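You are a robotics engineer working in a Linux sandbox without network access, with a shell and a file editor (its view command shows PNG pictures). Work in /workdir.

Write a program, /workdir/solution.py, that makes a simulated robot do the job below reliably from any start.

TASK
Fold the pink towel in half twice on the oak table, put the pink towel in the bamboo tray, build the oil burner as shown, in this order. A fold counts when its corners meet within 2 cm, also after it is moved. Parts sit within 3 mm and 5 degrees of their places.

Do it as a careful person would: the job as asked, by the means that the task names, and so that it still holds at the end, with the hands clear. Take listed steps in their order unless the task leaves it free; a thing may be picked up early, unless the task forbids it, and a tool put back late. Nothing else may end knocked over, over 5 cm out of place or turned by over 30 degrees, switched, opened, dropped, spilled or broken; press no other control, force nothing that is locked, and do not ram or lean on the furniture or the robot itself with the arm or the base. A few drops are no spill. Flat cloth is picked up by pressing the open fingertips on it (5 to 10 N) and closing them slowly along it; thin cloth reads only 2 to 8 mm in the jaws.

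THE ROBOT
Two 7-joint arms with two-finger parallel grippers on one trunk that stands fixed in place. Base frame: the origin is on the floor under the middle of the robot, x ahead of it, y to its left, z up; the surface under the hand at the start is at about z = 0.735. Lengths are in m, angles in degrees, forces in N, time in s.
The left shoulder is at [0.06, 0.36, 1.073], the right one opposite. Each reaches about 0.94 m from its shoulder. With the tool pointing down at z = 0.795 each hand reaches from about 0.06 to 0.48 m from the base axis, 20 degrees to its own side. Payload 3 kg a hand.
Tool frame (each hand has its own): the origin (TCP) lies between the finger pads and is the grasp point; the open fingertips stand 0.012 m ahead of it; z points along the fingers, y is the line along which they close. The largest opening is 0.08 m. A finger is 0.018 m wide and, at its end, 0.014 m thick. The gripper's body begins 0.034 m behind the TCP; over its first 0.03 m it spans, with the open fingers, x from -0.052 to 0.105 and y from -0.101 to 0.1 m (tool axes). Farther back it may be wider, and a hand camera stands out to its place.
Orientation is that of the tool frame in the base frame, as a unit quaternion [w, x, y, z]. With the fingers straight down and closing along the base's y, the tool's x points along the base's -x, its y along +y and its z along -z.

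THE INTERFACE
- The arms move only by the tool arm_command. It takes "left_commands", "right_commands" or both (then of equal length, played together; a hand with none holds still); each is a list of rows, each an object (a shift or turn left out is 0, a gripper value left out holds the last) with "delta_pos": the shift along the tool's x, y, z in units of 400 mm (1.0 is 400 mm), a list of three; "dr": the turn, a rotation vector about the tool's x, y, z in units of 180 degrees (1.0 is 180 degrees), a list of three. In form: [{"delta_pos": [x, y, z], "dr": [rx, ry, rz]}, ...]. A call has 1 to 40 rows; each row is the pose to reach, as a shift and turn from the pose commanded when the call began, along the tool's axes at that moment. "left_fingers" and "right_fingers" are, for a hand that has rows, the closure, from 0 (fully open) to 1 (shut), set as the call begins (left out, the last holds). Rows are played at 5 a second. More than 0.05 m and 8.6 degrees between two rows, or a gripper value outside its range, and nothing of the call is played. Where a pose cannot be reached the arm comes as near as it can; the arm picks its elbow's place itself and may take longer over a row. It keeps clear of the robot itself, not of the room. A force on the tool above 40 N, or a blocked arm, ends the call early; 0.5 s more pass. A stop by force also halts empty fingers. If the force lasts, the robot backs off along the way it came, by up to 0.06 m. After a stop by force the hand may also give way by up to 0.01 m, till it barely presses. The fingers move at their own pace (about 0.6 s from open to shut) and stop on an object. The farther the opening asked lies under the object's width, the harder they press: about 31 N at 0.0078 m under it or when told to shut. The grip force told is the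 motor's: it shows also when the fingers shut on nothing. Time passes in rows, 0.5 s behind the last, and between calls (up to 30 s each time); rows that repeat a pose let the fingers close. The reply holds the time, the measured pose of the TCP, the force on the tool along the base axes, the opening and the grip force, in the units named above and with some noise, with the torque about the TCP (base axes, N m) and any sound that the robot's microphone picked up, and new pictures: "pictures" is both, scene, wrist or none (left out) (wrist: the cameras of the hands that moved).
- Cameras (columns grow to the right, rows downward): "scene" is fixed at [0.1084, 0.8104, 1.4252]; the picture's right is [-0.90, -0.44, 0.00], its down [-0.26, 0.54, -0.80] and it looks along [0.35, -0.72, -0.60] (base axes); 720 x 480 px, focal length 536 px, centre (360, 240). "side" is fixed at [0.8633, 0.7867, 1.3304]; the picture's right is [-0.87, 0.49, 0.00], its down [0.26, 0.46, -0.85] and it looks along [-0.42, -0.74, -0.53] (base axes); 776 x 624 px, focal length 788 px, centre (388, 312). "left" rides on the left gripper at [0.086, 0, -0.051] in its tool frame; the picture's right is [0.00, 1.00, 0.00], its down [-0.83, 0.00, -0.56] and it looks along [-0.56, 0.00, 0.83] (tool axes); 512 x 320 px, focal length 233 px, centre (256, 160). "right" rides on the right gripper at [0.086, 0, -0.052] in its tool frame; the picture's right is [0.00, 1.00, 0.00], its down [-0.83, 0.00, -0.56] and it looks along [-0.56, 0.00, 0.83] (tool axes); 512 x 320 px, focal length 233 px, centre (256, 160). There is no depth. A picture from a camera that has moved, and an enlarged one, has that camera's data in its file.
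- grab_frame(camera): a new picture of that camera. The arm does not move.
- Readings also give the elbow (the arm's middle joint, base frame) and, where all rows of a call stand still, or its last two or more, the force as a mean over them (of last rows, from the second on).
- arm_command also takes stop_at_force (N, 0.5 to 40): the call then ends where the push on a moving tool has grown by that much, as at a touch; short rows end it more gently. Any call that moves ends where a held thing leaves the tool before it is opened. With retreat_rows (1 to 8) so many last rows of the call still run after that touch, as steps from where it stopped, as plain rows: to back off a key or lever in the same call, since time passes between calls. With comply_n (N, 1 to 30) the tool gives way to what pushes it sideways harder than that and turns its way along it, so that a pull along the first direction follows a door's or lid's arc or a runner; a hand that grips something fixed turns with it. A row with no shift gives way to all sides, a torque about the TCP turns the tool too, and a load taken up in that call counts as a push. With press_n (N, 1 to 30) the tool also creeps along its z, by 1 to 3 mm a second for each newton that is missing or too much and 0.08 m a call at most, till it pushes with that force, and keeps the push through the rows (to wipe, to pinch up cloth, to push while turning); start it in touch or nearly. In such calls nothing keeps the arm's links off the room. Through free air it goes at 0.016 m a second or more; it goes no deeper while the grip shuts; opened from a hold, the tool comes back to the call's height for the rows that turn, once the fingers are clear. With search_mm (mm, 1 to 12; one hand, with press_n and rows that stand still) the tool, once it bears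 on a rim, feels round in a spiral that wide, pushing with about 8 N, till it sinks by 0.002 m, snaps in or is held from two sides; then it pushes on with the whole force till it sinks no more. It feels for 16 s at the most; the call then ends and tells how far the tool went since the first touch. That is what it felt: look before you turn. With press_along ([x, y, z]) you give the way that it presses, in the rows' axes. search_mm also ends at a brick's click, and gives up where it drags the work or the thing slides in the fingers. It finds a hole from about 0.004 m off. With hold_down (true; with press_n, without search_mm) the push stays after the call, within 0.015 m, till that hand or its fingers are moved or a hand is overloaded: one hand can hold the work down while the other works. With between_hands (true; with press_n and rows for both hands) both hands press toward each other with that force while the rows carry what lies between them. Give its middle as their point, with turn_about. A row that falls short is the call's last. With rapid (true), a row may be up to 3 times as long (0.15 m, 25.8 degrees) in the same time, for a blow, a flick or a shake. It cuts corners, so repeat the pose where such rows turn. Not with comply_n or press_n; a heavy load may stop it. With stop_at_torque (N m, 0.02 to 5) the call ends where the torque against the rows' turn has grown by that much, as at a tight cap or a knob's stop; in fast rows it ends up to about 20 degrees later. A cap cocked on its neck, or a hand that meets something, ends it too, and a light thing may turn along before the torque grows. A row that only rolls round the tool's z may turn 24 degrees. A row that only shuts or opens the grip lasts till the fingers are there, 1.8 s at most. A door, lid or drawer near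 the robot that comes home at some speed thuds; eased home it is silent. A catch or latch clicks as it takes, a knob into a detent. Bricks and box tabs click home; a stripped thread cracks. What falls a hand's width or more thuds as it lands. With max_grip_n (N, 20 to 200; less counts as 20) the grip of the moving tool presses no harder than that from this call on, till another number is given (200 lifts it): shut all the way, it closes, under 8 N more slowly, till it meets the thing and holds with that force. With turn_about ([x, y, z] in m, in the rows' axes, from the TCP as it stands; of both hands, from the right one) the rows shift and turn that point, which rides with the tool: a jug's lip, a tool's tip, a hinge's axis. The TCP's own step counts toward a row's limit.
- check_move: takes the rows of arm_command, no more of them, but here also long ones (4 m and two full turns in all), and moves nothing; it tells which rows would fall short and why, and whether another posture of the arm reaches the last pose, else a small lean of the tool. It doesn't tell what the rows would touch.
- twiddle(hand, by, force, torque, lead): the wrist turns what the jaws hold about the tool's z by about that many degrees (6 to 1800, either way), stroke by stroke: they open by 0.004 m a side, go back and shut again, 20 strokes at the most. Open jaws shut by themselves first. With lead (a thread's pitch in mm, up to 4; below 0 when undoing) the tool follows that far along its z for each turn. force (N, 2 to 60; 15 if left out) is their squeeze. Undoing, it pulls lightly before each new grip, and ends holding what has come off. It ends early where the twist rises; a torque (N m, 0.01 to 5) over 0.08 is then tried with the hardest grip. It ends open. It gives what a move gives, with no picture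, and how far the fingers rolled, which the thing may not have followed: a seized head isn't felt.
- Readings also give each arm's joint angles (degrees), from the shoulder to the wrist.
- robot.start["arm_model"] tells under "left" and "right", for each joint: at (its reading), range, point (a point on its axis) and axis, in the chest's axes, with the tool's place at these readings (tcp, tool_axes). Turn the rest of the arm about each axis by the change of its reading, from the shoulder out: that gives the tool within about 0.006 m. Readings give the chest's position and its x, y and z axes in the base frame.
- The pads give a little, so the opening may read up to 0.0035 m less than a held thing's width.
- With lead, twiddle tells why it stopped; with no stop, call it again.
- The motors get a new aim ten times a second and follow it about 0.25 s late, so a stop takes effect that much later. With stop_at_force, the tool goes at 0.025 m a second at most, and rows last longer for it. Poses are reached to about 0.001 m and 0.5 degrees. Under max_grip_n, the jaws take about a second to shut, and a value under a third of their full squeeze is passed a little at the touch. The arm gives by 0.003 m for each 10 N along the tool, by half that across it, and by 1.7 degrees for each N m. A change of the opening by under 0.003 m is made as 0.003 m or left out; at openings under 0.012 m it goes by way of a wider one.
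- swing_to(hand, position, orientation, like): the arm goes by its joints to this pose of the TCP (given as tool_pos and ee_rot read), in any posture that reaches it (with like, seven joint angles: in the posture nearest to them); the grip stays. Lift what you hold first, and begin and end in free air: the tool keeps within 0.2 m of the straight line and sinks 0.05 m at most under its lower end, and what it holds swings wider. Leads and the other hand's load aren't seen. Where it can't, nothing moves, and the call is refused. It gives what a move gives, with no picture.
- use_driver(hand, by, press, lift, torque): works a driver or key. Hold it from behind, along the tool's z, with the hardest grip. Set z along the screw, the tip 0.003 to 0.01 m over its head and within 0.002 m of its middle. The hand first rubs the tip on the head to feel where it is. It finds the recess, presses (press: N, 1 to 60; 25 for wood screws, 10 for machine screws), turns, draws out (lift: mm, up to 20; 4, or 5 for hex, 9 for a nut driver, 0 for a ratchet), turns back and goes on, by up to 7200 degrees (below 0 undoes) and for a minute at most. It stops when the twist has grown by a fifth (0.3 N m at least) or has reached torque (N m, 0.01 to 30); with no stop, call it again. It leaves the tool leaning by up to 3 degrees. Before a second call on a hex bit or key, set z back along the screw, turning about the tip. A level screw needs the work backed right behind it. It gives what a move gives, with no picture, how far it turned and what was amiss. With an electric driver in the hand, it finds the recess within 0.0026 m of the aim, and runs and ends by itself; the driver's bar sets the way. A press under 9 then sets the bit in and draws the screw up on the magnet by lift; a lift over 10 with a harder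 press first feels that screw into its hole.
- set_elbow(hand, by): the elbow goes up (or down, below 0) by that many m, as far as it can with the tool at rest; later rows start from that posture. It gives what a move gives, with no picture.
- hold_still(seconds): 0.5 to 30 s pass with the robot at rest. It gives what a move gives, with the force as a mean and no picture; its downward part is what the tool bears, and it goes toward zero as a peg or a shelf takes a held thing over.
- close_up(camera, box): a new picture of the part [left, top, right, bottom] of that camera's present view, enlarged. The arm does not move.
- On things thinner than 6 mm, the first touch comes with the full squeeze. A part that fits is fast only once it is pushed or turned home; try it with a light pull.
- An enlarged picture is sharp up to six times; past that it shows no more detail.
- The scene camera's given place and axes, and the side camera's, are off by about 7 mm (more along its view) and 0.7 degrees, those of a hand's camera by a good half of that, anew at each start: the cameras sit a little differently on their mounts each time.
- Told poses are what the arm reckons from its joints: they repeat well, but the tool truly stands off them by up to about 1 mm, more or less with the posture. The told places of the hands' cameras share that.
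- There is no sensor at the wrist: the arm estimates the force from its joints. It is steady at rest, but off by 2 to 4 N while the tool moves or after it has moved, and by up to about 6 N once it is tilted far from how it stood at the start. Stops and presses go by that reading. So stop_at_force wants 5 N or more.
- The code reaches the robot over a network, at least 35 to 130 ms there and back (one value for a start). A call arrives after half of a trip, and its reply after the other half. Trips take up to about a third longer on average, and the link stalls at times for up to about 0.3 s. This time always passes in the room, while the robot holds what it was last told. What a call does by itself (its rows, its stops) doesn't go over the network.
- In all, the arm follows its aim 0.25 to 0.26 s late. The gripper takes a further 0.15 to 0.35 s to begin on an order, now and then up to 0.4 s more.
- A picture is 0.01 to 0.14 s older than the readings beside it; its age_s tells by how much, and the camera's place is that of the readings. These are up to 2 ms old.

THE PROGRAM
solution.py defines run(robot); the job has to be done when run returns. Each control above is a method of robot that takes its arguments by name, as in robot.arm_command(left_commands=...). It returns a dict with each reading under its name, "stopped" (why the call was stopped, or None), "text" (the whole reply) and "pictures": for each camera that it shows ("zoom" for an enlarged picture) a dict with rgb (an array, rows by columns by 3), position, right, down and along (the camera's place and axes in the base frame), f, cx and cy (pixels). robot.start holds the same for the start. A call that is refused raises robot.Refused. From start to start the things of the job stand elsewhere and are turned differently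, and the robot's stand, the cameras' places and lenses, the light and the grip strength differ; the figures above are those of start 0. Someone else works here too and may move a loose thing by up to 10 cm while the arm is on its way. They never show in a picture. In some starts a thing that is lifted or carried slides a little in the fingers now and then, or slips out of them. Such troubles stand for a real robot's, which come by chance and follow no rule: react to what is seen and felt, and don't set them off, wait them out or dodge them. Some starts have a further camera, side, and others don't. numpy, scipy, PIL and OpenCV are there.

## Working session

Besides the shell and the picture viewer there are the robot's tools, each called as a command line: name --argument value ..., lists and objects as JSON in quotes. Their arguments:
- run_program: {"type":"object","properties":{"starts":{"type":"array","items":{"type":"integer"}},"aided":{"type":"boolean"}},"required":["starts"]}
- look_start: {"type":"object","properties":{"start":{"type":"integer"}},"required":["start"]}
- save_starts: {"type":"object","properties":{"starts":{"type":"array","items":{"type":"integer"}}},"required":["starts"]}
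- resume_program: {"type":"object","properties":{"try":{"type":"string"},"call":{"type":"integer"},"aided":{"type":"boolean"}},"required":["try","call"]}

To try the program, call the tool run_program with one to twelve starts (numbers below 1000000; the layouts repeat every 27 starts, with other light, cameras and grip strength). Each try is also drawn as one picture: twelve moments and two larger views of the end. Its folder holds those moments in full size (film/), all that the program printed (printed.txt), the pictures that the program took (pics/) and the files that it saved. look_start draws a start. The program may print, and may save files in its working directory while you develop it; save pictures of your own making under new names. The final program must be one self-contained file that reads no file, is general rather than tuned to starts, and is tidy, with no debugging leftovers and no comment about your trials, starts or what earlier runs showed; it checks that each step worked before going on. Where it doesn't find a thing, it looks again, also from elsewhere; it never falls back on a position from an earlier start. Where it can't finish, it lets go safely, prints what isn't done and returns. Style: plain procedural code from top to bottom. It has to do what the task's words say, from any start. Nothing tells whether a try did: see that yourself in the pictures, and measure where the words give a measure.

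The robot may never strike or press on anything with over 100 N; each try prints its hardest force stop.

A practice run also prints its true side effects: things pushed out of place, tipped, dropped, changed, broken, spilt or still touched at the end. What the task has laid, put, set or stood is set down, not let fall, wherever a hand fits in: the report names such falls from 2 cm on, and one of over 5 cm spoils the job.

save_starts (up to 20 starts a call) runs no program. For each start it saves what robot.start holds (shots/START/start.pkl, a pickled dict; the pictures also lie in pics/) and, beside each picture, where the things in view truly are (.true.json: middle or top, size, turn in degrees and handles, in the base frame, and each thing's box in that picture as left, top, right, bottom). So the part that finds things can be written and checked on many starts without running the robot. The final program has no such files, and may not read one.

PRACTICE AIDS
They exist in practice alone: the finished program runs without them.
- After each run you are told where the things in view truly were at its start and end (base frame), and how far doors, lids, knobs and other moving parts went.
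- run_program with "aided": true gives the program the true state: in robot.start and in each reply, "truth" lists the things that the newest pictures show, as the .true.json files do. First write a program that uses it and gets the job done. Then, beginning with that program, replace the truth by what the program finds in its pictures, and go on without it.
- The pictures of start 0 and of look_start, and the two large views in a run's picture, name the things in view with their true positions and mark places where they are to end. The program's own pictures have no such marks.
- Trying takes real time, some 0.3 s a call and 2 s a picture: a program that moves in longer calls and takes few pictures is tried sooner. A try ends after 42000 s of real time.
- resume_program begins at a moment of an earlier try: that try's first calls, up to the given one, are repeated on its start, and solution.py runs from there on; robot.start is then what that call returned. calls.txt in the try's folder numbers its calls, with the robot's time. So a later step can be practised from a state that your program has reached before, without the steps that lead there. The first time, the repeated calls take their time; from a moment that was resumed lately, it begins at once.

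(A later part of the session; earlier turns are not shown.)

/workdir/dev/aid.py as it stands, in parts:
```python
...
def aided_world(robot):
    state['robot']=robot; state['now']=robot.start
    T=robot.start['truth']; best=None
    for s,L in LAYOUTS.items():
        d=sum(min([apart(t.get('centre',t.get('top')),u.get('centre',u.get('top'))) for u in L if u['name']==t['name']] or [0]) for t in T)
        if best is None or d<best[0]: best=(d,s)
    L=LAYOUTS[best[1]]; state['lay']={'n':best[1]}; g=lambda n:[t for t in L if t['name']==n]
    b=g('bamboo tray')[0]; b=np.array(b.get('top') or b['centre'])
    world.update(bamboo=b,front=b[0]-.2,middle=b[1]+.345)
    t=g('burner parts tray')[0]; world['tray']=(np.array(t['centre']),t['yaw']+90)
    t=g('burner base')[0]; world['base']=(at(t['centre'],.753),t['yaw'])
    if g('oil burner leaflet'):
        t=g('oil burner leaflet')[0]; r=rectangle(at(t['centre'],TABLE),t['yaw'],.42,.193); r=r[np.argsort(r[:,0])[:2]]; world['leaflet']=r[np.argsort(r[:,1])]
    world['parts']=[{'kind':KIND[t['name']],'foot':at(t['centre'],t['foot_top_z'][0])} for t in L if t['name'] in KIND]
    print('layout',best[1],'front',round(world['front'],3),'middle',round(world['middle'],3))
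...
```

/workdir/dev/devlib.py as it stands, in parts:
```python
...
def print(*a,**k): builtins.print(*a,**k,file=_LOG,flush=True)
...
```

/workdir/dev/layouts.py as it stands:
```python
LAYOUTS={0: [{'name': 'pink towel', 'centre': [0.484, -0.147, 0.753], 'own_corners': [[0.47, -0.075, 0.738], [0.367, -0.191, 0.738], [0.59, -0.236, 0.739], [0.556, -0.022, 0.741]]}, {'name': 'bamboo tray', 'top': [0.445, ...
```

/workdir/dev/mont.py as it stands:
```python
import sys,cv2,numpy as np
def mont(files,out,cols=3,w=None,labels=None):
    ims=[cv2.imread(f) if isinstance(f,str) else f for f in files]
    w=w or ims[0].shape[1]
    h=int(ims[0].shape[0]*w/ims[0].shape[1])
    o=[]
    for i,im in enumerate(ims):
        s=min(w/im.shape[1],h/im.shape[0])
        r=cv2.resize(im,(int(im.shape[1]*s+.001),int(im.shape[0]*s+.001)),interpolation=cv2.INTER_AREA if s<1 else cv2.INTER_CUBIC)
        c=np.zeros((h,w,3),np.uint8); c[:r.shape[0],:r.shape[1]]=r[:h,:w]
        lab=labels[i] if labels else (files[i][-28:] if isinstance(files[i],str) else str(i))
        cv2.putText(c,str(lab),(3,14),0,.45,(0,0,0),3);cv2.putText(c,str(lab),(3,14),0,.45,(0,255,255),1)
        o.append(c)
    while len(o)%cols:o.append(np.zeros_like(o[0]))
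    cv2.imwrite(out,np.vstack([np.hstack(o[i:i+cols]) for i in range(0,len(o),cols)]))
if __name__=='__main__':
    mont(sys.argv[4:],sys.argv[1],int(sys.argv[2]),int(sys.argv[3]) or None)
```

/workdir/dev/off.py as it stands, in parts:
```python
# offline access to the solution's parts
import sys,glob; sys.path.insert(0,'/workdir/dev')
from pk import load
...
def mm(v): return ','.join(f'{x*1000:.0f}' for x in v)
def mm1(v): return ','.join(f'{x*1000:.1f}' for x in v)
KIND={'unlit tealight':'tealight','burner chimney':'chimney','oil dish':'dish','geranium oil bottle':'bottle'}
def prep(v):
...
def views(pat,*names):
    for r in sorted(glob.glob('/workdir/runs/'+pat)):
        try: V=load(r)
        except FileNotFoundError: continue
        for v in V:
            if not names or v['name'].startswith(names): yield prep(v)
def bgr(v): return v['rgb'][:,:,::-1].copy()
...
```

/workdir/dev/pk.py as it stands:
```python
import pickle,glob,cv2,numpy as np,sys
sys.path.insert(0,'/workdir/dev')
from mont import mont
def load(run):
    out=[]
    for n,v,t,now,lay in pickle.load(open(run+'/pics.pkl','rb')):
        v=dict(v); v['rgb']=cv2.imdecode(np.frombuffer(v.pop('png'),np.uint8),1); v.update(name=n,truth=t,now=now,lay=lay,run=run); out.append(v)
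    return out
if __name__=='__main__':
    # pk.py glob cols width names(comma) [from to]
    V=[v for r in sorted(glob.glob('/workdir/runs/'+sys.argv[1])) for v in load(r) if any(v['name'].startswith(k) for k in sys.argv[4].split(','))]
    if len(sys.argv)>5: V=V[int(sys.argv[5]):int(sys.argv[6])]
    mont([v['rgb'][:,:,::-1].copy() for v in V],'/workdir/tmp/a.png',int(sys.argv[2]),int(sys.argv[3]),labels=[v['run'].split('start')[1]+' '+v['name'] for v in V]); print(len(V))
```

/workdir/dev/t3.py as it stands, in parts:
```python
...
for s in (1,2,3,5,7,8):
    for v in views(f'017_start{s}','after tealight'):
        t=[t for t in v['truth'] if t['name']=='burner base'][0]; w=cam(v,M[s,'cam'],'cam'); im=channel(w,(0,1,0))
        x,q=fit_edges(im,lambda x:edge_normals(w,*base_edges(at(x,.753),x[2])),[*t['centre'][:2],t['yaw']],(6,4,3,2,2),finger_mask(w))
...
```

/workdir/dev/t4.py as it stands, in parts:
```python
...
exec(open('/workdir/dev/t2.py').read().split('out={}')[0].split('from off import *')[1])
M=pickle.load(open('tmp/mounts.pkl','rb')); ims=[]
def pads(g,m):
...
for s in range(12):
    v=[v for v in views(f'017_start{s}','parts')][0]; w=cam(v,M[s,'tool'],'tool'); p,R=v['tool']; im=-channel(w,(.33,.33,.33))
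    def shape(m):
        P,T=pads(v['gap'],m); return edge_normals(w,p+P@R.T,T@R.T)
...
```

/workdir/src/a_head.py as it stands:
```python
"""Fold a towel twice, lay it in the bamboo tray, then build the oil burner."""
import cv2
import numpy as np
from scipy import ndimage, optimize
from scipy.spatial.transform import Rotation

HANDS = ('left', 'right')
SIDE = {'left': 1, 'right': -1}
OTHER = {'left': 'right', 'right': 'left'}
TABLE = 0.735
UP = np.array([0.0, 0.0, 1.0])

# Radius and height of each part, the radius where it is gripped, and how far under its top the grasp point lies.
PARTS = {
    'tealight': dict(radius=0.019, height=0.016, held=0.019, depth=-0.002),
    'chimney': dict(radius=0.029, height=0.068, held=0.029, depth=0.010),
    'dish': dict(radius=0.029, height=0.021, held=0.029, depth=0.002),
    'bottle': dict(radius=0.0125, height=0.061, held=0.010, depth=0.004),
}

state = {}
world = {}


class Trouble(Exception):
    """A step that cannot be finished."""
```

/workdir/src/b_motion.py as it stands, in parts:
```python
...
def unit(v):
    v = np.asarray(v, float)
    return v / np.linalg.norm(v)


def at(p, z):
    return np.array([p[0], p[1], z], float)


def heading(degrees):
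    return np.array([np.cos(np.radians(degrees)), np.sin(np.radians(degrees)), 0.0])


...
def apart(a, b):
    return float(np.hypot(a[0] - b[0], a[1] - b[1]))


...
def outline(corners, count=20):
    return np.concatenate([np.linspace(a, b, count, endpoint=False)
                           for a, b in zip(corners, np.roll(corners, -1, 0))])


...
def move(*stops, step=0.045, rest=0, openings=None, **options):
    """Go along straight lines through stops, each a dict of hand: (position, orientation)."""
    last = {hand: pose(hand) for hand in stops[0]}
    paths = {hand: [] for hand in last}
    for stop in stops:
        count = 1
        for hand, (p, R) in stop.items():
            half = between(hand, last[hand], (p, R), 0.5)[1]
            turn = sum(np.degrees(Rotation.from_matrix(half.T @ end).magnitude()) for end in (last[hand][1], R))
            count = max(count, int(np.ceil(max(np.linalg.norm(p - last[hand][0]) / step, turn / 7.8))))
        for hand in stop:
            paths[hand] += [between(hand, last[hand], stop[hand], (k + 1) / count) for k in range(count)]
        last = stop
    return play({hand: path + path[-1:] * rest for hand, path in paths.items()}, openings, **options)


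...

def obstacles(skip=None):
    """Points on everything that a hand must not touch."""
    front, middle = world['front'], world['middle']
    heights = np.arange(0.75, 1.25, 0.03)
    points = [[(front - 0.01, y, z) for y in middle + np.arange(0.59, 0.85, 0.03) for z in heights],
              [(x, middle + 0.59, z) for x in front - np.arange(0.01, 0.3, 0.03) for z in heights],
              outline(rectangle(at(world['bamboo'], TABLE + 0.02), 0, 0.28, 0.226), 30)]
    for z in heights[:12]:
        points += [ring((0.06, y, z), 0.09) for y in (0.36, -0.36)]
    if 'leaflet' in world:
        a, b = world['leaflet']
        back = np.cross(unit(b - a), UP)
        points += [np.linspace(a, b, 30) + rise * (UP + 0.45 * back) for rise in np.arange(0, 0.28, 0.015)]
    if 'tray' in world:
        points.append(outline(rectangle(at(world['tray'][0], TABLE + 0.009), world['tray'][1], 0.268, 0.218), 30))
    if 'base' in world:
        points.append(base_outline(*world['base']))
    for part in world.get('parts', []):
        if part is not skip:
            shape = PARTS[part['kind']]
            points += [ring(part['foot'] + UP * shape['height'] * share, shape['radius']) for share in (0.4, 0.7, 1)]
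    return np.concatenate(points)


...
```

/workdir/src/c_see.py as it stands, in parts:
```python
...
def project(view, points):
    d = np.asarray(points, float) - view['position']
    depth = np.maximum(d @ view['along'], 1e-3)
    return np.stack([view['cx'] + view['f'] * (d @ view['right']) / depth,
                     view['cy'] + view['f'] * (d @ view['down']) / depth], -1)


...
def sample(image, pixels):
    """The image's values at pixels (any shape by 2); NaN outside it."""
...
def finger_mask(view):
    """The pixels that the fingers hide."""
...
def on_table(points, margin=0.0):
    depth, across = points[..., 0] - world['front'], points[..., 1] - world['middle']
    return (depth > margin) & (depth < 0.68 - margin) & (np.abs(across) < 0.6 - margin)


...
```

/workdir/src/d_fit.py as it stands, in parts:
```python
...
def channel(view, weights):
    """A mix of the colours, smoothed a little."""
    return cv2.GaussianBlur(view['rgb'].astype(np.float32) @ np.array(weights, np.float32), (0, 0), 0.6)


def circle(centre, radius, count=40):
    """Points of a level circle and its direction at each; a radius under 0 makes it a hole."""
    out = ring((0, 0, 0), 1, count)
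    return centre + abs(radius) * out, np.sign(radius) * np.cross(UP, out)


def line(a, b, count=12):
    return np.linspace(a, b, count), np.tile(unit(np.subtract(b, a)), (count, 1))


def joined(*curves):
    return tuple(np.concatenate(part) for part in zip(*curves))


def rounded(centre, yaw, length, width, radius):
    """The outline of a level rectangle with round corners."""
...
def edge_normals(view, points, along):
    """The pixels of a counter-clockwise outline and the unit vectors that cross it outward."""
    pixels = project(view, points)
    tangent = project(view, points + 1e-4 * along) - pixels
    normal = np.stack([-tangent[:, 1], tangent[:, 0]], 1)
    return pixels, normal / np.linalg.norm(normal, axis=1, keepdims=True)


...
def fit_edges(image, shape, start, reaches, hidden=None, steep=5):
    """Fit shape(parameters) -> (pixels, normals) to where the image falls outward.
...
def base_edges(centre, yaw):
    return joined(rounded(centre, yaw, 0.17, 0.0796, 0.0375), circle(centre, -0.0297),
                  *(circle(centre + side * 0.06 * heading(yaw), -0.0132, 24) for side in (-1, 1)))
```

View /workdir/tmp/a.png

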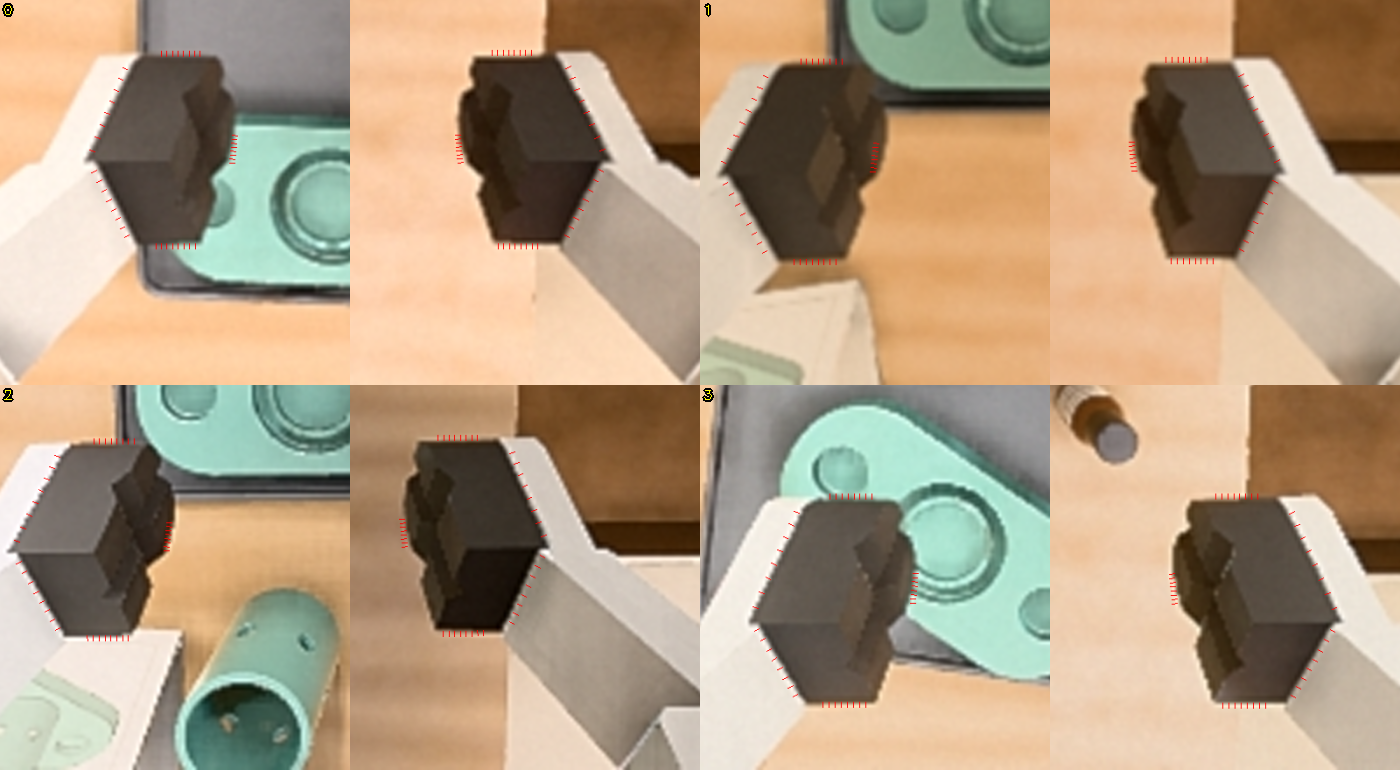

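```bash
cd /workdir; cat >> src/d_fit.py <<'E'


def pad_edges(opening):
    """The outlines of the two dark finger pads in the tool frame."""
    edges = np.array([[(9, 1, 9.4), (9, 6, 9.4)], [(9, 9.2, 7.4), (9, 8.6, -4.1)], [(7, 8.6, -5.1), (-7, 8.6, -5.1)],
                      [(-9, 6, -5.1), (-9, 1, -5.1)], [(0, -3.7, 0.5), (2, -3.7, 3)]]) / 1000 + (0, opening / 2, 0)
    return joined(*(line(b, a, 8) for a, b in edges), *(line(a, b, 8) for a, b in edges * (1, -1, 1)))


def mounted(picture, tool, mount):
    """The picture of a hand's camera, placed by the tool's pose and the camera's mount (x, y, z, roll)."""
    p, R = tool
    along = unit([-0.5623, 0, 0.8269])
    right = Rotation.from_rotvec(along * mount[3]).apply([0, 1, 0])
    return dict(picture, tool=tool, position=p + R @ mount[:3], along=R @ along, right=R @ right, down=R @ np.cross(along, right))


def fit_mount(picture, opening):
    """Where the camera sits on its hand, from the place of the finger pads in its picture."""
    image, edges, tool = -channel(picture, (0.33, 0.33, 0.33)), pad_edges(opening), (np.zeros(3), np.eye(3))
    view = mounted(picture, tool, np.r_[CAMERA, 0])
    normal = edge_normals(view, *edges)[1]
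    shifts = np.stack(np.meshgrid(*[np.arange(-0.015, 0.0151, 0.001)] * 3), -1).reshape(-1, 1, 3)
    pixels = project(view, edges[0] - shifts)
    fall = np.nan_to_num(sample(image, pixels - 1.5 * normal) - sample(image, pixels + 1.5 * normal))
    start = np.r_[CAMERA + shifts[np.argmax((fall / np.hypot(fall, 30)).sum(1)), 0], 0]
    return fit_edges(image, lambda mount: edge_normals(mounted(picture, tool, mount), *edges), start, (3, 2, 2))


# ---------------------------------------------------------------- searching the table

def table_map(z):
    x, y = np.meshgrid(np.arange(0.1, 1.2, CELL), np.arange(-0.8, 0.8, CELL), indexing='ij')
    return np.stack([x, y, np.full_like(x, z)], -1)


def hidden_mask(view):
    """The pixels that show the fingers or the leaflet."""
    mask = finger_mask(view).astype(np.uint8)
    if 'leaflet' in world:
        sheet = leaflet_points(0.01)
        sheet = sheet[(sheet - view['position']) @ view['along'] > 0.02]
        if len(sheet):
            cv2.fillConvexPoly(mask, cv2.convexHull(project(view, sheet).round().astype(np.int32)), 1)
    return mask > 0


def from_above(views, weights, z):
    """A colour mix of each view as a map of the level z; NaN where the view shows nothing of it."""
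    grid = table_map(z)
    return np.array([sample(np.where(hidden_mask(view), np.nan, channel(view, weights)), project(view, grid)) for view in views])


def seen_mean(maps):
    return np.nansum(maps, 0) / np.maximum(np.isfinite(maps).sum(0), 1)


def match(maps, shape, yaws=(0,)):
    """For each place on the map, how well the maps fall across the outline shape(yaw), and the best yaw."""
    slopes = np.array([np.gradient(cv2.GaussianBlur(level, (5, 5), 0.9)) for level in maps])
    slopes = seen_mean(slopes / np.sqrt((slopes ** 2).sum(1, keepdims=True) + 3 ** 2)).astype(np.float32)
    scores = []
    for yaw in yaws:
        points, along = shape(yaw)
        cells = np.round(points[:, :2] / CELL).astype(int)
        half = np.abs(cells).max(0)
        kernel = np.zeros((*(2 * half + 1), 2), np.float32)
        np.add.at(kernel, tuple((cells + half).T), np.cross(UP, along)[:, :2] / len(points))
        scores.append(sum(cv2.filter2D(slopes[k], -1, kernel[..., k], borderType=cv2.BORDER_CONSTANT) for k in (0, 1)))
    return np.max(scores, 0), np.array(yaws, float)[np.argmax(scores, 0)]


def find_shape(views, weights, z, shape, yaws=(0,)):
    """The place, yaw and score of the best match of a level outline."""
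    score, yaw = match(from_above(views, weights, z), shape, yaws)
    grid = table_map(z)
    if 'front' in world:
        score[~on_table(grid)] = -1
    best = np.unravel_index(np.argmax(score), score.shape)
    return grid[best], yaw[best], score[best]
E
python3 - <<'E'
s=open('/workdir/src/a_head.py').read()
s=s.replace("UP = np.array([0.0, 0.0, 1.0])\n","UP = np.array([0.0, 0.0, 1.0])\nORIGIN = np.zeros(3)\nCAMERA = np.array([0.086, 0.0, -0.0515])\nCELL = 0.002\n")
open('/workdir/src/a_head.py','w').write(s)
s=open('/workdir/src/b_motion.py').read()
s=s.replace("""        a, b = world['leaflet']
        back = np.cross(unit(b - a), UP)
        points += [np.linspace(a, b, 30) + rise * (UP + 0.45 * back) for rise in np.arange(0, 0.28, 0.015)]
""","""        points.append(leaflet_points())
""")
s=s.replace('''def obstacles(skip=None):''','''def leaflet_points(margin=0.0):
    """Points on the face of the leaflet, which leans back from its foot."""
    centre, yaw = world['leaflet']
    foot = centre + np.linspace(-0.21 - margin, 0.21 + margin, 30)[:, None] * heading(yaw + 90)
    return np.concatenate([foot + rise * (UP + 0.45 * heading(yaw)) for rise in np.arange(0, 0.28 + margin, 0.015)])


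def obstacles(skip=None):''')
open('/workdir/src/b_motion.py','w').write(s)
s=open('/workdir/dev/off.py').read()
s+='''
def true_of(v,name):
    return [t for t in LAYOUTS[v['lay']['n']] if t['name']==name]
_M={}
def calibrated(V):
    out=[]
    for v in V:
        k=(v['run'],v['hand'])
        if k not in _M:
            m,q=fit_mount(v,v['gap']); _M[k]=m
            if q<.6: print('weak mount',k,q)
        out.append(mounted(v,v['tool'],_M[k]))
    return out
'''
open('/workdir/dev/off.py','w').write(s)
E
cat > dev/t5.py <<'E'
import sys,pickle,time; sys.path.insert(0,'/workdir/dev')
from off import *
M=pickle.load(open('tmp/mounts.pkl','rb'))
for s in range(12):
    V=list(views(f'017_start{s}')); f,m=world['front'],world['middle']; b=world['bamboo']
    ms=np.array([np.r_[fit_mount(v,v['gap'])] for v in V if v['hand']=='left' and v['name'].startswith(('survey','parts'))])
    V=calibrated(V); err=[]
    for v in V:
        if v['name'].startswith(('after','end')):
            t=[t for t in v['truth'] if t['name']=='burner base']
            if not t: continue
            t=t[0]; x,q=fit_edges(channel(v,(-1.3,2,0)),lambda x:edge_normals(v,*base_edges(at(x,.753),x[2])),[*t['centre'][:2],t['yaw']],(6,4,3,2,2),finger_mask(v))
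            err.append(mm1(x[:2]-t['centre'][:2])+f'({q:.1f})')
    print(s,'mount',mm1(ms[:,:3].mean(0)-CAMERA),'sd',mm1(ms[:,:3].std(0)),'roll',np.round(np.degrees([ms[:,3].mean(),ms[:,3].std()]),2),'q',round(ms[:,4].min(),2),' '.join(err))
    S=[v for v in V if v['name']=='survey']; world.clear(); t0=time.time()
    p,_,q=find_shape(S,(1,0,0),TABLE,lambda yaw:rounded(ORIGIN,0,.68,1.2,.001)); world.update(front=p[0]-.34,middle=p[1]); o=f'   table {mm(p[:2]-[f+.34,m])} {q:.2f}'
    p,y,q=find_shape(S,(-.7,0,1),TABLE,lambda yaw:line(.21*heading(yaw+90),-.21*heading(yaw+90),60),np.arange(-24,25,1.5)); t=true_of(V[0],'oil burner leaflet')[0]
    o+=f" leaflet {mm(p[:2]-(t['centre']-.0965*heading(t['yaw']+90))[:2])} {y-t['yaw']-90:.0f} {q:.2f}"; world['leaflet']=(p,y)
    for w in((0,0,-1),(.7,0,-1),(0,.8,-1)):
        p,y,q=find_shape(S,w,TABLE+.02,lambda yaw:rounded(ORIGIN,yaw,.284,.23,.015),np.arange(-9,10,3)); o+=f' bamboo {mm(p[:2]-b[:2])} {y} {q:.2f}'
    p,y,q=find_shape(S,(-1,0,.5),TABLE+.009,lambda yaw:rounded(ORIGIN,yaw,.27,.22,.015),np.arange(-45,46,2)); t=true_of(V[0],'burner parts tray')[0]; o+=f" tray {mm((p-t['centre'])[:2])} {y-t['yaw']-90:.0f} {q:.2f}"
    p,y,q=find_shape(S,(-1.3,2,0),.753,lambda yaw:base_edges(ORIGIN,yaw),np.arange(-180,0,4)); t=true_of(V[0],'burner base')[0]; o+=f" base {mm((p-t['centre'])[:2])} {y-t['yaw']:.0f} {q:.2f}"
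    print(o,round(time.time()-t0,1))
E
python3 dev/t5.py 2>&1 | grep -v Warn
```

```text
0 mount 5.9,-1.4,-8.7 sd 0.1,0.1,0.0 roll [0.02 0.08] q 0.92 -0.1,-0.2(0.9) -0.3,0.3(0.7) -0.9,1.2(0.7) -0.5,0.6(0.5) 0.5,1.2(0.4) -1.6,0.7(0.4)
   table -11,130 0.33 leaflet 0,1 0 0.98 bamboo -7,-7 0.0 0.87 bamboo -5,-5 0.0 0.69 bamboo -5,-7 0.0 0.62 tray 0,5 1 0.84 base -2,2 0 0.98 6.2
1 mount 3.2,3.6,-5.4 sd 0.0,0.0,0.0 roll [0.11 0.02] q 0.89 -0.6,0.0(1.0) -1.4,0.1(0.6) -1.6,0.6(0.6) -0.8,0.5(0.5) -0.6,0.2(0.3) -2.0,0.1(0.4)
   table -7,10 0.39 leaflet 0,0 0 0.96 bamboo 9,-5 0.0 0.85 bamboo -3,-3 0.0 0.69 bamboo -3,-1 0.0 0.62 tray -3,-1 -1 0.98 base -3,1 -2 0.97 5.7
2 mount 4.4,6.5,-7.3 sd 0.0,0.0,0.0 roll [0.37 0.04] q 0.76 -0.6,-0.6(1.0) -1.3,0.9(0.7) -1.3,0.0(0.7) -1.2,1.0(0.5) -0.6,0.8(0.5) -1.4,-1.6(0.6)
   table -153,128 0.33 leaflet 2,-0 0 0.95 bamboo 9,-9 0.0 0.83 bamboo -3,-5 0.0 0.64 bamboo -3,-5 0.0 0.57 tray -1,1 1 0.84 base -3,-3 2 0.95 5.8
3 mount 6.0,-1.0,-0.0 sd 0.0,0.0,0.0 roll [0.01 0.02] q 0.9 -0.8,0.9(1.0) -0.9,0.9(0.8) -1.0,0.6(0.8) -0.7,1.4(0.5) 0.5,1.1(0.3) -1.5,1.6(0.5)
Traceback (most recent call last):
  File "/workdir/dev/t5.py", line 17, in <module>
    p,y,q=find_shape(S,(-.7,0,1),TABLE,lambda yaw:line(.21*heading(yaw+90),-.21*heading(yaw+90),60),np.arange(-24,25,1.5)); t=true_of(V[0],'oil burner leaflet')[0]
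                                                                                                                              ~~~~~~~~~~~~~~~~~~~~~~~~~~~~~~~~~~^^^
IndexError: list index out of range
```

```bash
cd /workdir; python3 - <<'E' 2>&1 | grep -v Warn
import sys,pickle,time; sys.path.insert(0,'/workdir/dev')
from off import *
ims=[]
for s in (0,2,5,9):
    V=calibrated(list(views(f'017_start{s}','survey')))
    im=np.stack([seen_mean(from_above(V,w,TABLE)) for w in((0,0,1),(0,1,0),(1,0,0))],-1).astype(np.uint8); ims.append(im)
V=list(views('017_start0','survey'))+list(views('017_start5','survey'))
ims+= [np.concatenate([np.concatenate([bgr(V[k+1]),bgr(V[k])],1),np.concatenate([bgr(V[k+3]),bgr(V[k+2])],1)]) for k in(0,4)]
mont(ims,'tmp/a.png',2,800)
print([n for n,L in LAYOUTS.items() if not any('leaflet' in t['name'] for t in L)])
E
```

```text
[3, 13, 22]
```

View /workdir/tmp/a.png

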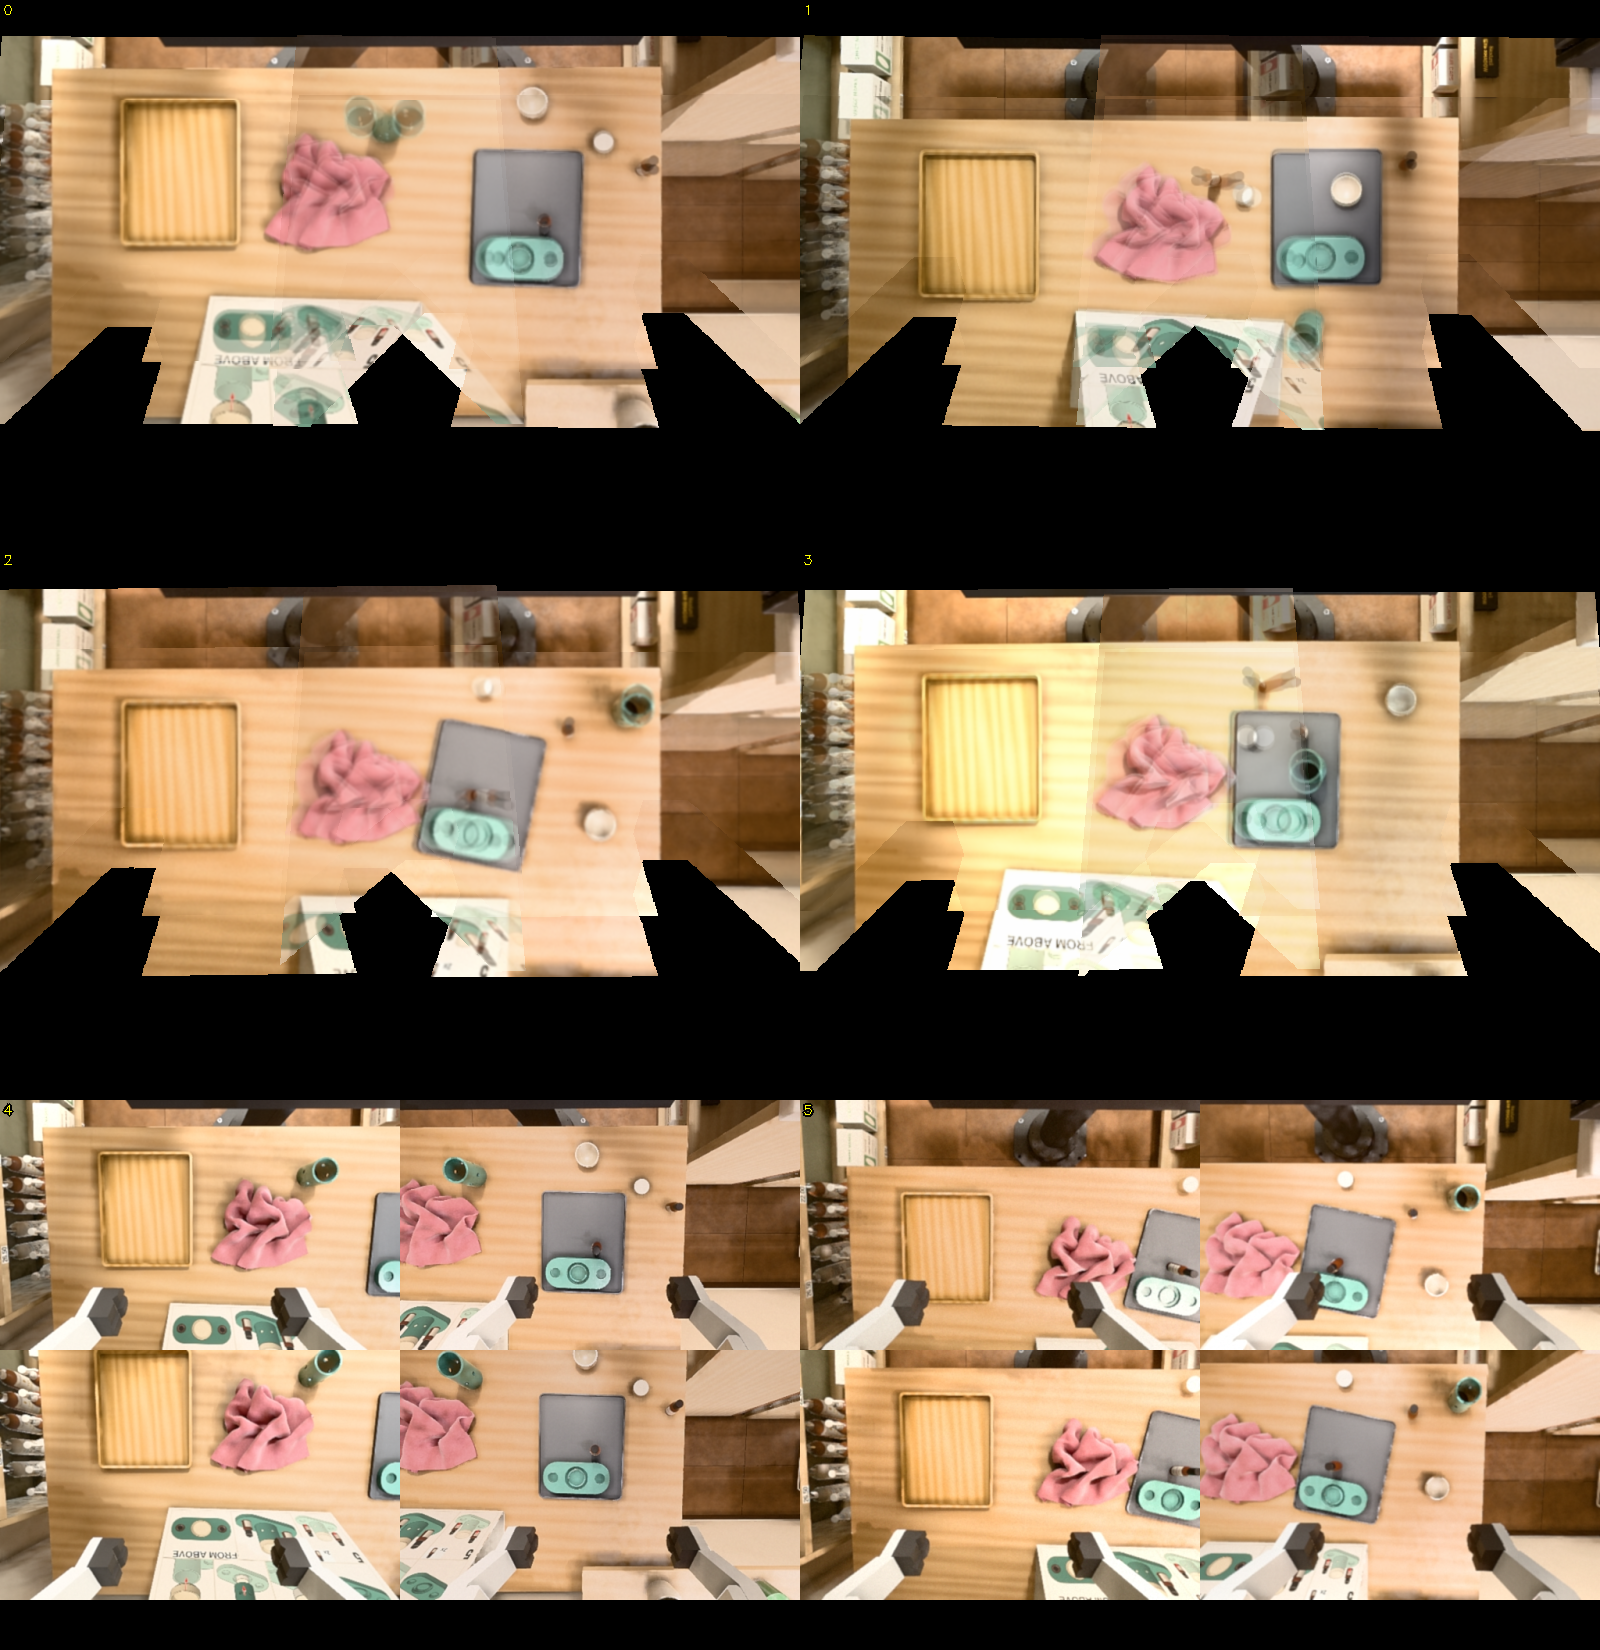

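```bash
cd /workdir; cat >> src/d_fit.py <<'E'


def table_edges(yaw):
    """The table's front edge and the near halves of its sides, round the middle of the front edge."""
    a, b, c, d = np.array([(0.4, 0.61, 0), (-0.01, 0.61, 0), (-0.01, -0.61, 0), (0.4, -0.61, 0)])
    return joined(line(a, b, 40), line(b, c, 80), line(c, d, 40))


def bamboo_edges(yaw):
    inner, along = rounded(ORIGIN, yaw, 0.268, 0.214, 0.01)
    return joined(rounded(ORIGIN, yaw, 0.284, 0.23, 0.015), (inner, -along))
E
cat > dev/t5.py <<'E'
import sys,pickle,time; sys.path.insert(0,'/workdir/dev')
from off import *
E=[]
for s in range(12):
    V=list(views(f'017_start{s}')); f,m=world['front'],world['middle']; b=world['bamboo']
    V=calibrated(V); T=[t for v in V[:8] for t in v['truth']]; g=lambda n:[t for t in T if t['name']==n][0]
    for v in V:
        if v['name'].startswith(('after tea','after chim')):
            t=[t for t in v['truth'] if t['name']=='burner base'][0]; x,q=fit_edges(channel(v,(-1.3,2,0)),lambda x:edge_normals(v,*base_edges(at(x,.753),x[2])),[*t['centre'][:2],t['yaw']],(6,4,3,2,2),finger_mask(v))
            E.append((v['tool'][1].T@at(x[:2]-t['centre'][:2],0))[:2]*1000)
    S=[v for v in V if v['name']=='survey']; world.clear(); t0=time.time()
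    p,_,q=find_shape(S,(1,0,0),TABLE,table_edges); world.update(front=p[0],middle=p[1]); o=f'{s} table {mm(p[:2]-[f,m])} {q:.2f}'
    p,y,q=find_shape(S,(-.7,0,1),TABLE,lambda yaw:line(.21*heading(yaw+90),-.21*heading(yaw+90),60),np.arange(-24,25,1.5)); t=g('oil burner leaflet')
    o+=f" leaflet {mm(p[:2]-(t['centre']-.0965*heading(t['yaw']+90))[:2])} {y-t['yaw']-90:.0f} {q:.2f}"; world['leaflet']=(p,y)
    p,y,q=find_shape(S,(.3,.4,.3),TABLE+.02,bamboo_edges,np.arange(-9,10,3)); o+=f' bamboo {mm(p[:2]-b[:2])} {y} {q:.2f}'
    print(o); S=[v for v in V if v['name']=='parts']; o='     '
    for name,w,z,sh in(('unlit tealight',(0,0,1),.753,circle(ORIGIN,.019)),('oil dish',(0,0,1),.758,circle(ORIGIN,.029)),('burner chimney',(-1.3,2,0),.805,joined(circle(ORIGIN,.029),circle(ORIGIN,-.024))),('geranium oil bottle',(-1,0,0),.798,circle(ORIGIN,.01))):
        sc,_=match(from_above(S,w,z),lambda y:sh); G=table_map(z); sc[~on_table(G)]=-1; o+=' | '+name.split()[-1]
        TT=[t for t in true_of(V[0],name)]
        for k in range(len(TT)+1):
            i=np.unravel_index(np.argmax(sc),sc.shape); o+=f' {sc[i]:.2f}({min(apart(G[i],t["centre"]) for t in TT)*1000:.0f})'; sc[np.linalg.norm(G-G[i],axis=2)<.025]=-1
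    print(o)
print(np.mean(E,0),np.std(E,0))
E
python3 dev/t5.py 2>&1 | grep -v Warn
```

```text
0 table -1,4 0.68 leaflet 0,1 0 0.98 bamboo -1,1 0.0 0.95
      | tealight 0.99(2) 0.75(269) | dish 0.98(3) 0.72(565) | chimney 0.87(2) 0.28(241) | bottle 0.88(4) 0.84(380) 0.79(190)
1 table 3,0 0.70 leaflet 0,0 0 0.96 bamboo 1,1 0.0 0.85
      | tealight 0.99(3) 0.69(350) | dish 0.97(3) 0.58(165) | chimney 0.95(2) 0.32(428) | bottle 0.81(308) 0.80(269) 0.78(260)
2 table 1,-2 0.65 leaflet 2,-0 0 0.95 bamboo 3,-1 0.0 0.88
      | tealight 0.99(3) 0.72(190) | dish 0.90(2) 0.60(203) | chimney 0.66(4) 0.31(368) | bottle 0.82(4) 0.78(102) 0.76(0)
Traceback (most recent call last):
  File "/workdir/dev/t5.py", line 13, in <module>
    p,y,q=find_shape(S,(-.7,0,1),TABLE,lambda yaw:line(.21*heading(yaw+90),-.21*heading(yaw+90),60),np.arange(-24,25,1.5)); t=g('oil burner leaflet')
                                                                                                                              ~^^^^^^^^^^^^^^^^^^^^^^
  File "/workdir/dev/t5.py", line 6, in <lambda>
    V=calibrated(V); T=[t for v in V[:8] for t in v['truth']]; g=lambda n:[t for t in T if t['name']==n][0]
                                                                          ~~~~~~~~~~~~~~~~~~~~~~~~~~~~~~^^^
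IndexError: list index out of range
```

```bash
cd /workdir; cat > dev/t5.py <<'E'
import sys,pickle,time,warnings; sys.path.insert(0,'/workdir/dev'); warnings.simplefilter('ignore')
from off import *
E=[]
def dark_spots(S,z):
    maps=from_above(S,(.5,.3,.2),z); seen=np.isfinite(maps)
    L=ndimage.gaussian_filter(np.log(np.where(seen,maps,0)+30),(0,1.5,1.5)); disc=cv2.getStructuringElement(cv2.MORPH_ELLIPSE,(19,19))
    spots=np.array([cv2.morphologyEx(l,cv2.MORPH_BLACKHAT,disc) for l in L]); spots[~ndimage.minimum_filter(seen,(0,13,13))]=np.nan
    return np.nan_to_num(np.nanmin(spots,0))*(np.isfinite(spots).sum(0)>1)
for s in range(12):
    V=list(views(f'017_start{s}')); f,m=world['front'],world['middle']; b=world['bamboo']
    V=calibrated(V); T=[t for v in V for t in v['truth']]; g=lambda n:[t for t in T if t['name']==n][0]
    for v in V:
        if v['name'].startswith(('after tea','after chim')):
            t=[t for t in v['truth'] if t['name']=='burner base'][0]; x,q=fit_edges(channel(v,(-1.3,2,0)),lambda x:edge_normals(v,*base_edges(at(x,.753),x[2])),[*t['centre'][:2],t['yaw']],(6,4,3,2,2),finger_mask(v))
            E.append((v['tool'][1].T@at(x[:2]-t['centre'][:2],0))[:2]*1000)
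    S=[v for v in V if v['name']=='survey']; world.clear(); t0=time.time()
    p,_,q=find_shape(S,(1,0,0),TABLE,table_edges); world.update(front=p[0],middle=p[1]); o=f'{s} table {mm(p[:2]-[f,m])} {q:.2f}'
    p,y,q=find_shape(S,(-.7,0,1),TABLE,lambda yaw:line(.21*heading(yaw+90),-.21*heading(yaw+90),60),np.arange(-24,25,1.5))
    try: t=g('oil burner leaflet'); o+=f" leaflet {mm(p[:2]-(t['centre']-.0965*heading(t['yaw']+90))[:2])} {y-t['yaw']-90:.0f} {q:.2f}"
    except IndexError: o+=f' leaflet? {mm(p)} {q:.2f}'
    world['leaflet']=(p,y)
    p,y,q=find_shape(S,(.3,.4,.3),TABLE+.02,bamboo_edges,np.arange(-9,10,3)); o+=f' bamboo {mm(p[:2]-b[:2])} {y} {q:.2f}'
    S=[v for v in V if v['name']=='parts']
    for name,w,z,sh in(('unlit tealight',(0,0,1),.753,circle(ORIGIN,.019)),('oil dish',(0,0,1),.758,circle(ORIGIN,.029)),('burner chimney',(-1.3,2,0),.805,joined(circle(ORIGIN,.029),circle(ORIGIN,-.024))),('geranium oil bottle',(-1,0,0),.792,None)):
        sc=match(from_above(S,w,z),lambda y:sh)[0] if sh else dark_spots(S,z); G=table_map(z); sc[~on_table(G)]=-1; o+=' | '+name.split()[-1][:3]
        TT=[t for t in true_of(V[0],name)]
        if not sh: sc[np.linalg.norm((G-true_of(V[0],'burner chimney')[0]['centre'])[...,:2],axis=2)<.04]=-1
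        for k in range(len(TT)+1):
            i=np.unravel_index(np.argmax(sc),sc.shape); o+=f' {sc[i]:.2f}({min(apart(G[i],t["centre"]) for t in TT)*1000:.0f})'; sc[np.linalg.norm(G-G[i],axis=2)<.025]=-1
    print(o)
print(np.mean(E,0),np.std(E,0))
E
python3 dev/t5.py 2>&1 | grep -v Warn
```

```text
0 table -1,4 0.68 leaflet 0,1 0 0.98 bamboo -1,1 0.0 0.95 | tea 0.99(2) 0.75(269) | dis 0.98(3) 0.72(565) | chi 0.87(2) 0.28(241) | bot 0.94(5) 0.63(432) 0.63(294)
1 table 3,0 0.70 leaflet 0,0 0 0.96 bamboo 1,1 0.0 0.85 | tea 0.99(3) 0.69(350) | dis 0.97(3) 0.58(165) | chi 0.95(2) 0.32(428) | bot 0.67(142) 0.49(5) 0.42(138)
2 table 1,-2 0.65 leaflet 2,-0 0 0.95 bamboo 3,-1 0.0 0.88 | tea 0.99(3) 0.72(190) | dis 0.90(2) 0.60(203) | chi 0.66(4) 0.31(368) | bot 0.88(260) 0.85(4) 0.68(181)
3 table 1,2 0.84 leaflet -323,475 -4 0.69 bamboo 5,1 0.0 0.72 | tea 0.66(323) 0.65(322) | dis 0.75(1) 0.58(357) | chi 0.31(309) 0.26(271) | bot 0.81(7) 0.80(77) 0.71(76)
4 table 3,0 0.80 leaflet 14,-157 -1 0.60 bamboo -1,1 0.0 0.68 | tea 0.99(4) 0.77(313) | dis 0.91(4) 0.62(225) | chi 0.89(4) 0.43(386) | bot 1.02(344) 0.87(2) 0.86(324)
5 table 1,2 0.79 leaflet 8,245 -2 0.69 bamboo 1,3 0.0 0.92 | tea 0.99(2) 0.85(282) | dis 0.95(1) 0.59(284) | chi 0.92(1) 0.27(614) | bot 0.68(187) 0.64(212) 0.57(6)
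6 table 3,4 0.86 leaflet -13,-161 1 0.73 bamboo 1,1 0.0 0.69 | tea 0.99(3) 0.69(535) | dis 0.91(4) 0.59(610) | chi 0.90(3) 0.32(597) | bot 0.81(210) 0.71(9) 0.58(186)
7 table -41,0 0.68 leaflet 2,-1 0 0.97 bamboo 1,-1 0.0 0.89 | tea 0.99(1) 0.76(542) | dis 0.97(2) 0.67(608) | chi 0.87(4) 0.37(50) | bot 0.89(4) 0.79(300) 0.79(11)
8 table 1,-2 0.82 leaflet 0,-2 0 0.90 bamboo 1,1 0.0 0.91 | tea 0.99(3) 0.70(109) | dis 0.92(4) 0.58(215) | chi 0.91(1) 0.26(198) | bot 0.82(14) 0.76(307) 0.74(77)
9 table -1,-4 0.68 leaflet 0,5 0 0.90 bamboo 1,3 0.0 0.89 | tea 0.99(3) 0.75(163) | dis 0.90(2) 0.58(104) | chi 0.97(2) 0.26(316) | bot 0.66(144) 0.58(295) 0.57(270)
10 table -1,2 0.86 leaflet 1,4 -0 0.94 bamboo -3,1 0.0 0.83 | tea 0.99(1) 0.73(140) | dis 0.93(3) 0.60(456) | chi 0.94(0) 0.27(563) | bot 0.68(59) 0.54(327) 0.51(289)
11 table 5,4 0.68 leaflet 2,4 0 0.97 bamboo 3,3 0.0 0.92 | tea 0.99(1) 0.75(136) | dis 0.96(3) 0.63(474) | chi 0.84(2) 0.31(52) | bot 0.62(109) 0.56(208) 0.54(9)
[ 0.24767059 -0.12797828] [0.75298701 0.31544847]
```

```bash
cd /workdir; python3 - <<'E' 2>&1 | grep -v Warn
import sys,pickle,time,warnings; sys.path.insert(0,'/workdir/dev'); warnings.simplefilter('ignore')
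from off import *
src=open('dev/t5.py').read(); exec(src[src.index('def dark_spots'):src.index('for s in range')])
ims=[]
for s in (1,9,10):
    V=calibrated(list(views(f'017_start{s}','parts')))
    im=np.stack([seen_mean(from_above(V,w,.792)) for w in((0,0,1),(0,1,0),(1,0,0))],-1).astype(np.uint8); ims.append(im[40:440,330:760])
    d=dark_spots(V,.792); d[~on_table(table_map(0))]=0; ims.append(cv2.cvtColor((np.clip(d,0,1)*255).astype(np.uint8),cv2.COLOR_GRAY2BGR)[40:440,330:760])
    ims.append(np.concatenate([np.concatenate([bgr(V[k+1]),bgr(V[k])],1) for k in(0,2)]))
    print([mm(v['position']) for v in V])
mont(ims,'tmp/a.png',3,520)
E
```

```text
['396,433,1135', '517,434,1134', '515,163,1132', '396,164,1134']
['450,327,1126', '571,328,1126', '569,59,1126', '449,60,1125']
['496,429,1127', '591,429,1127', '591,158,1127', '496,159,1128']
```

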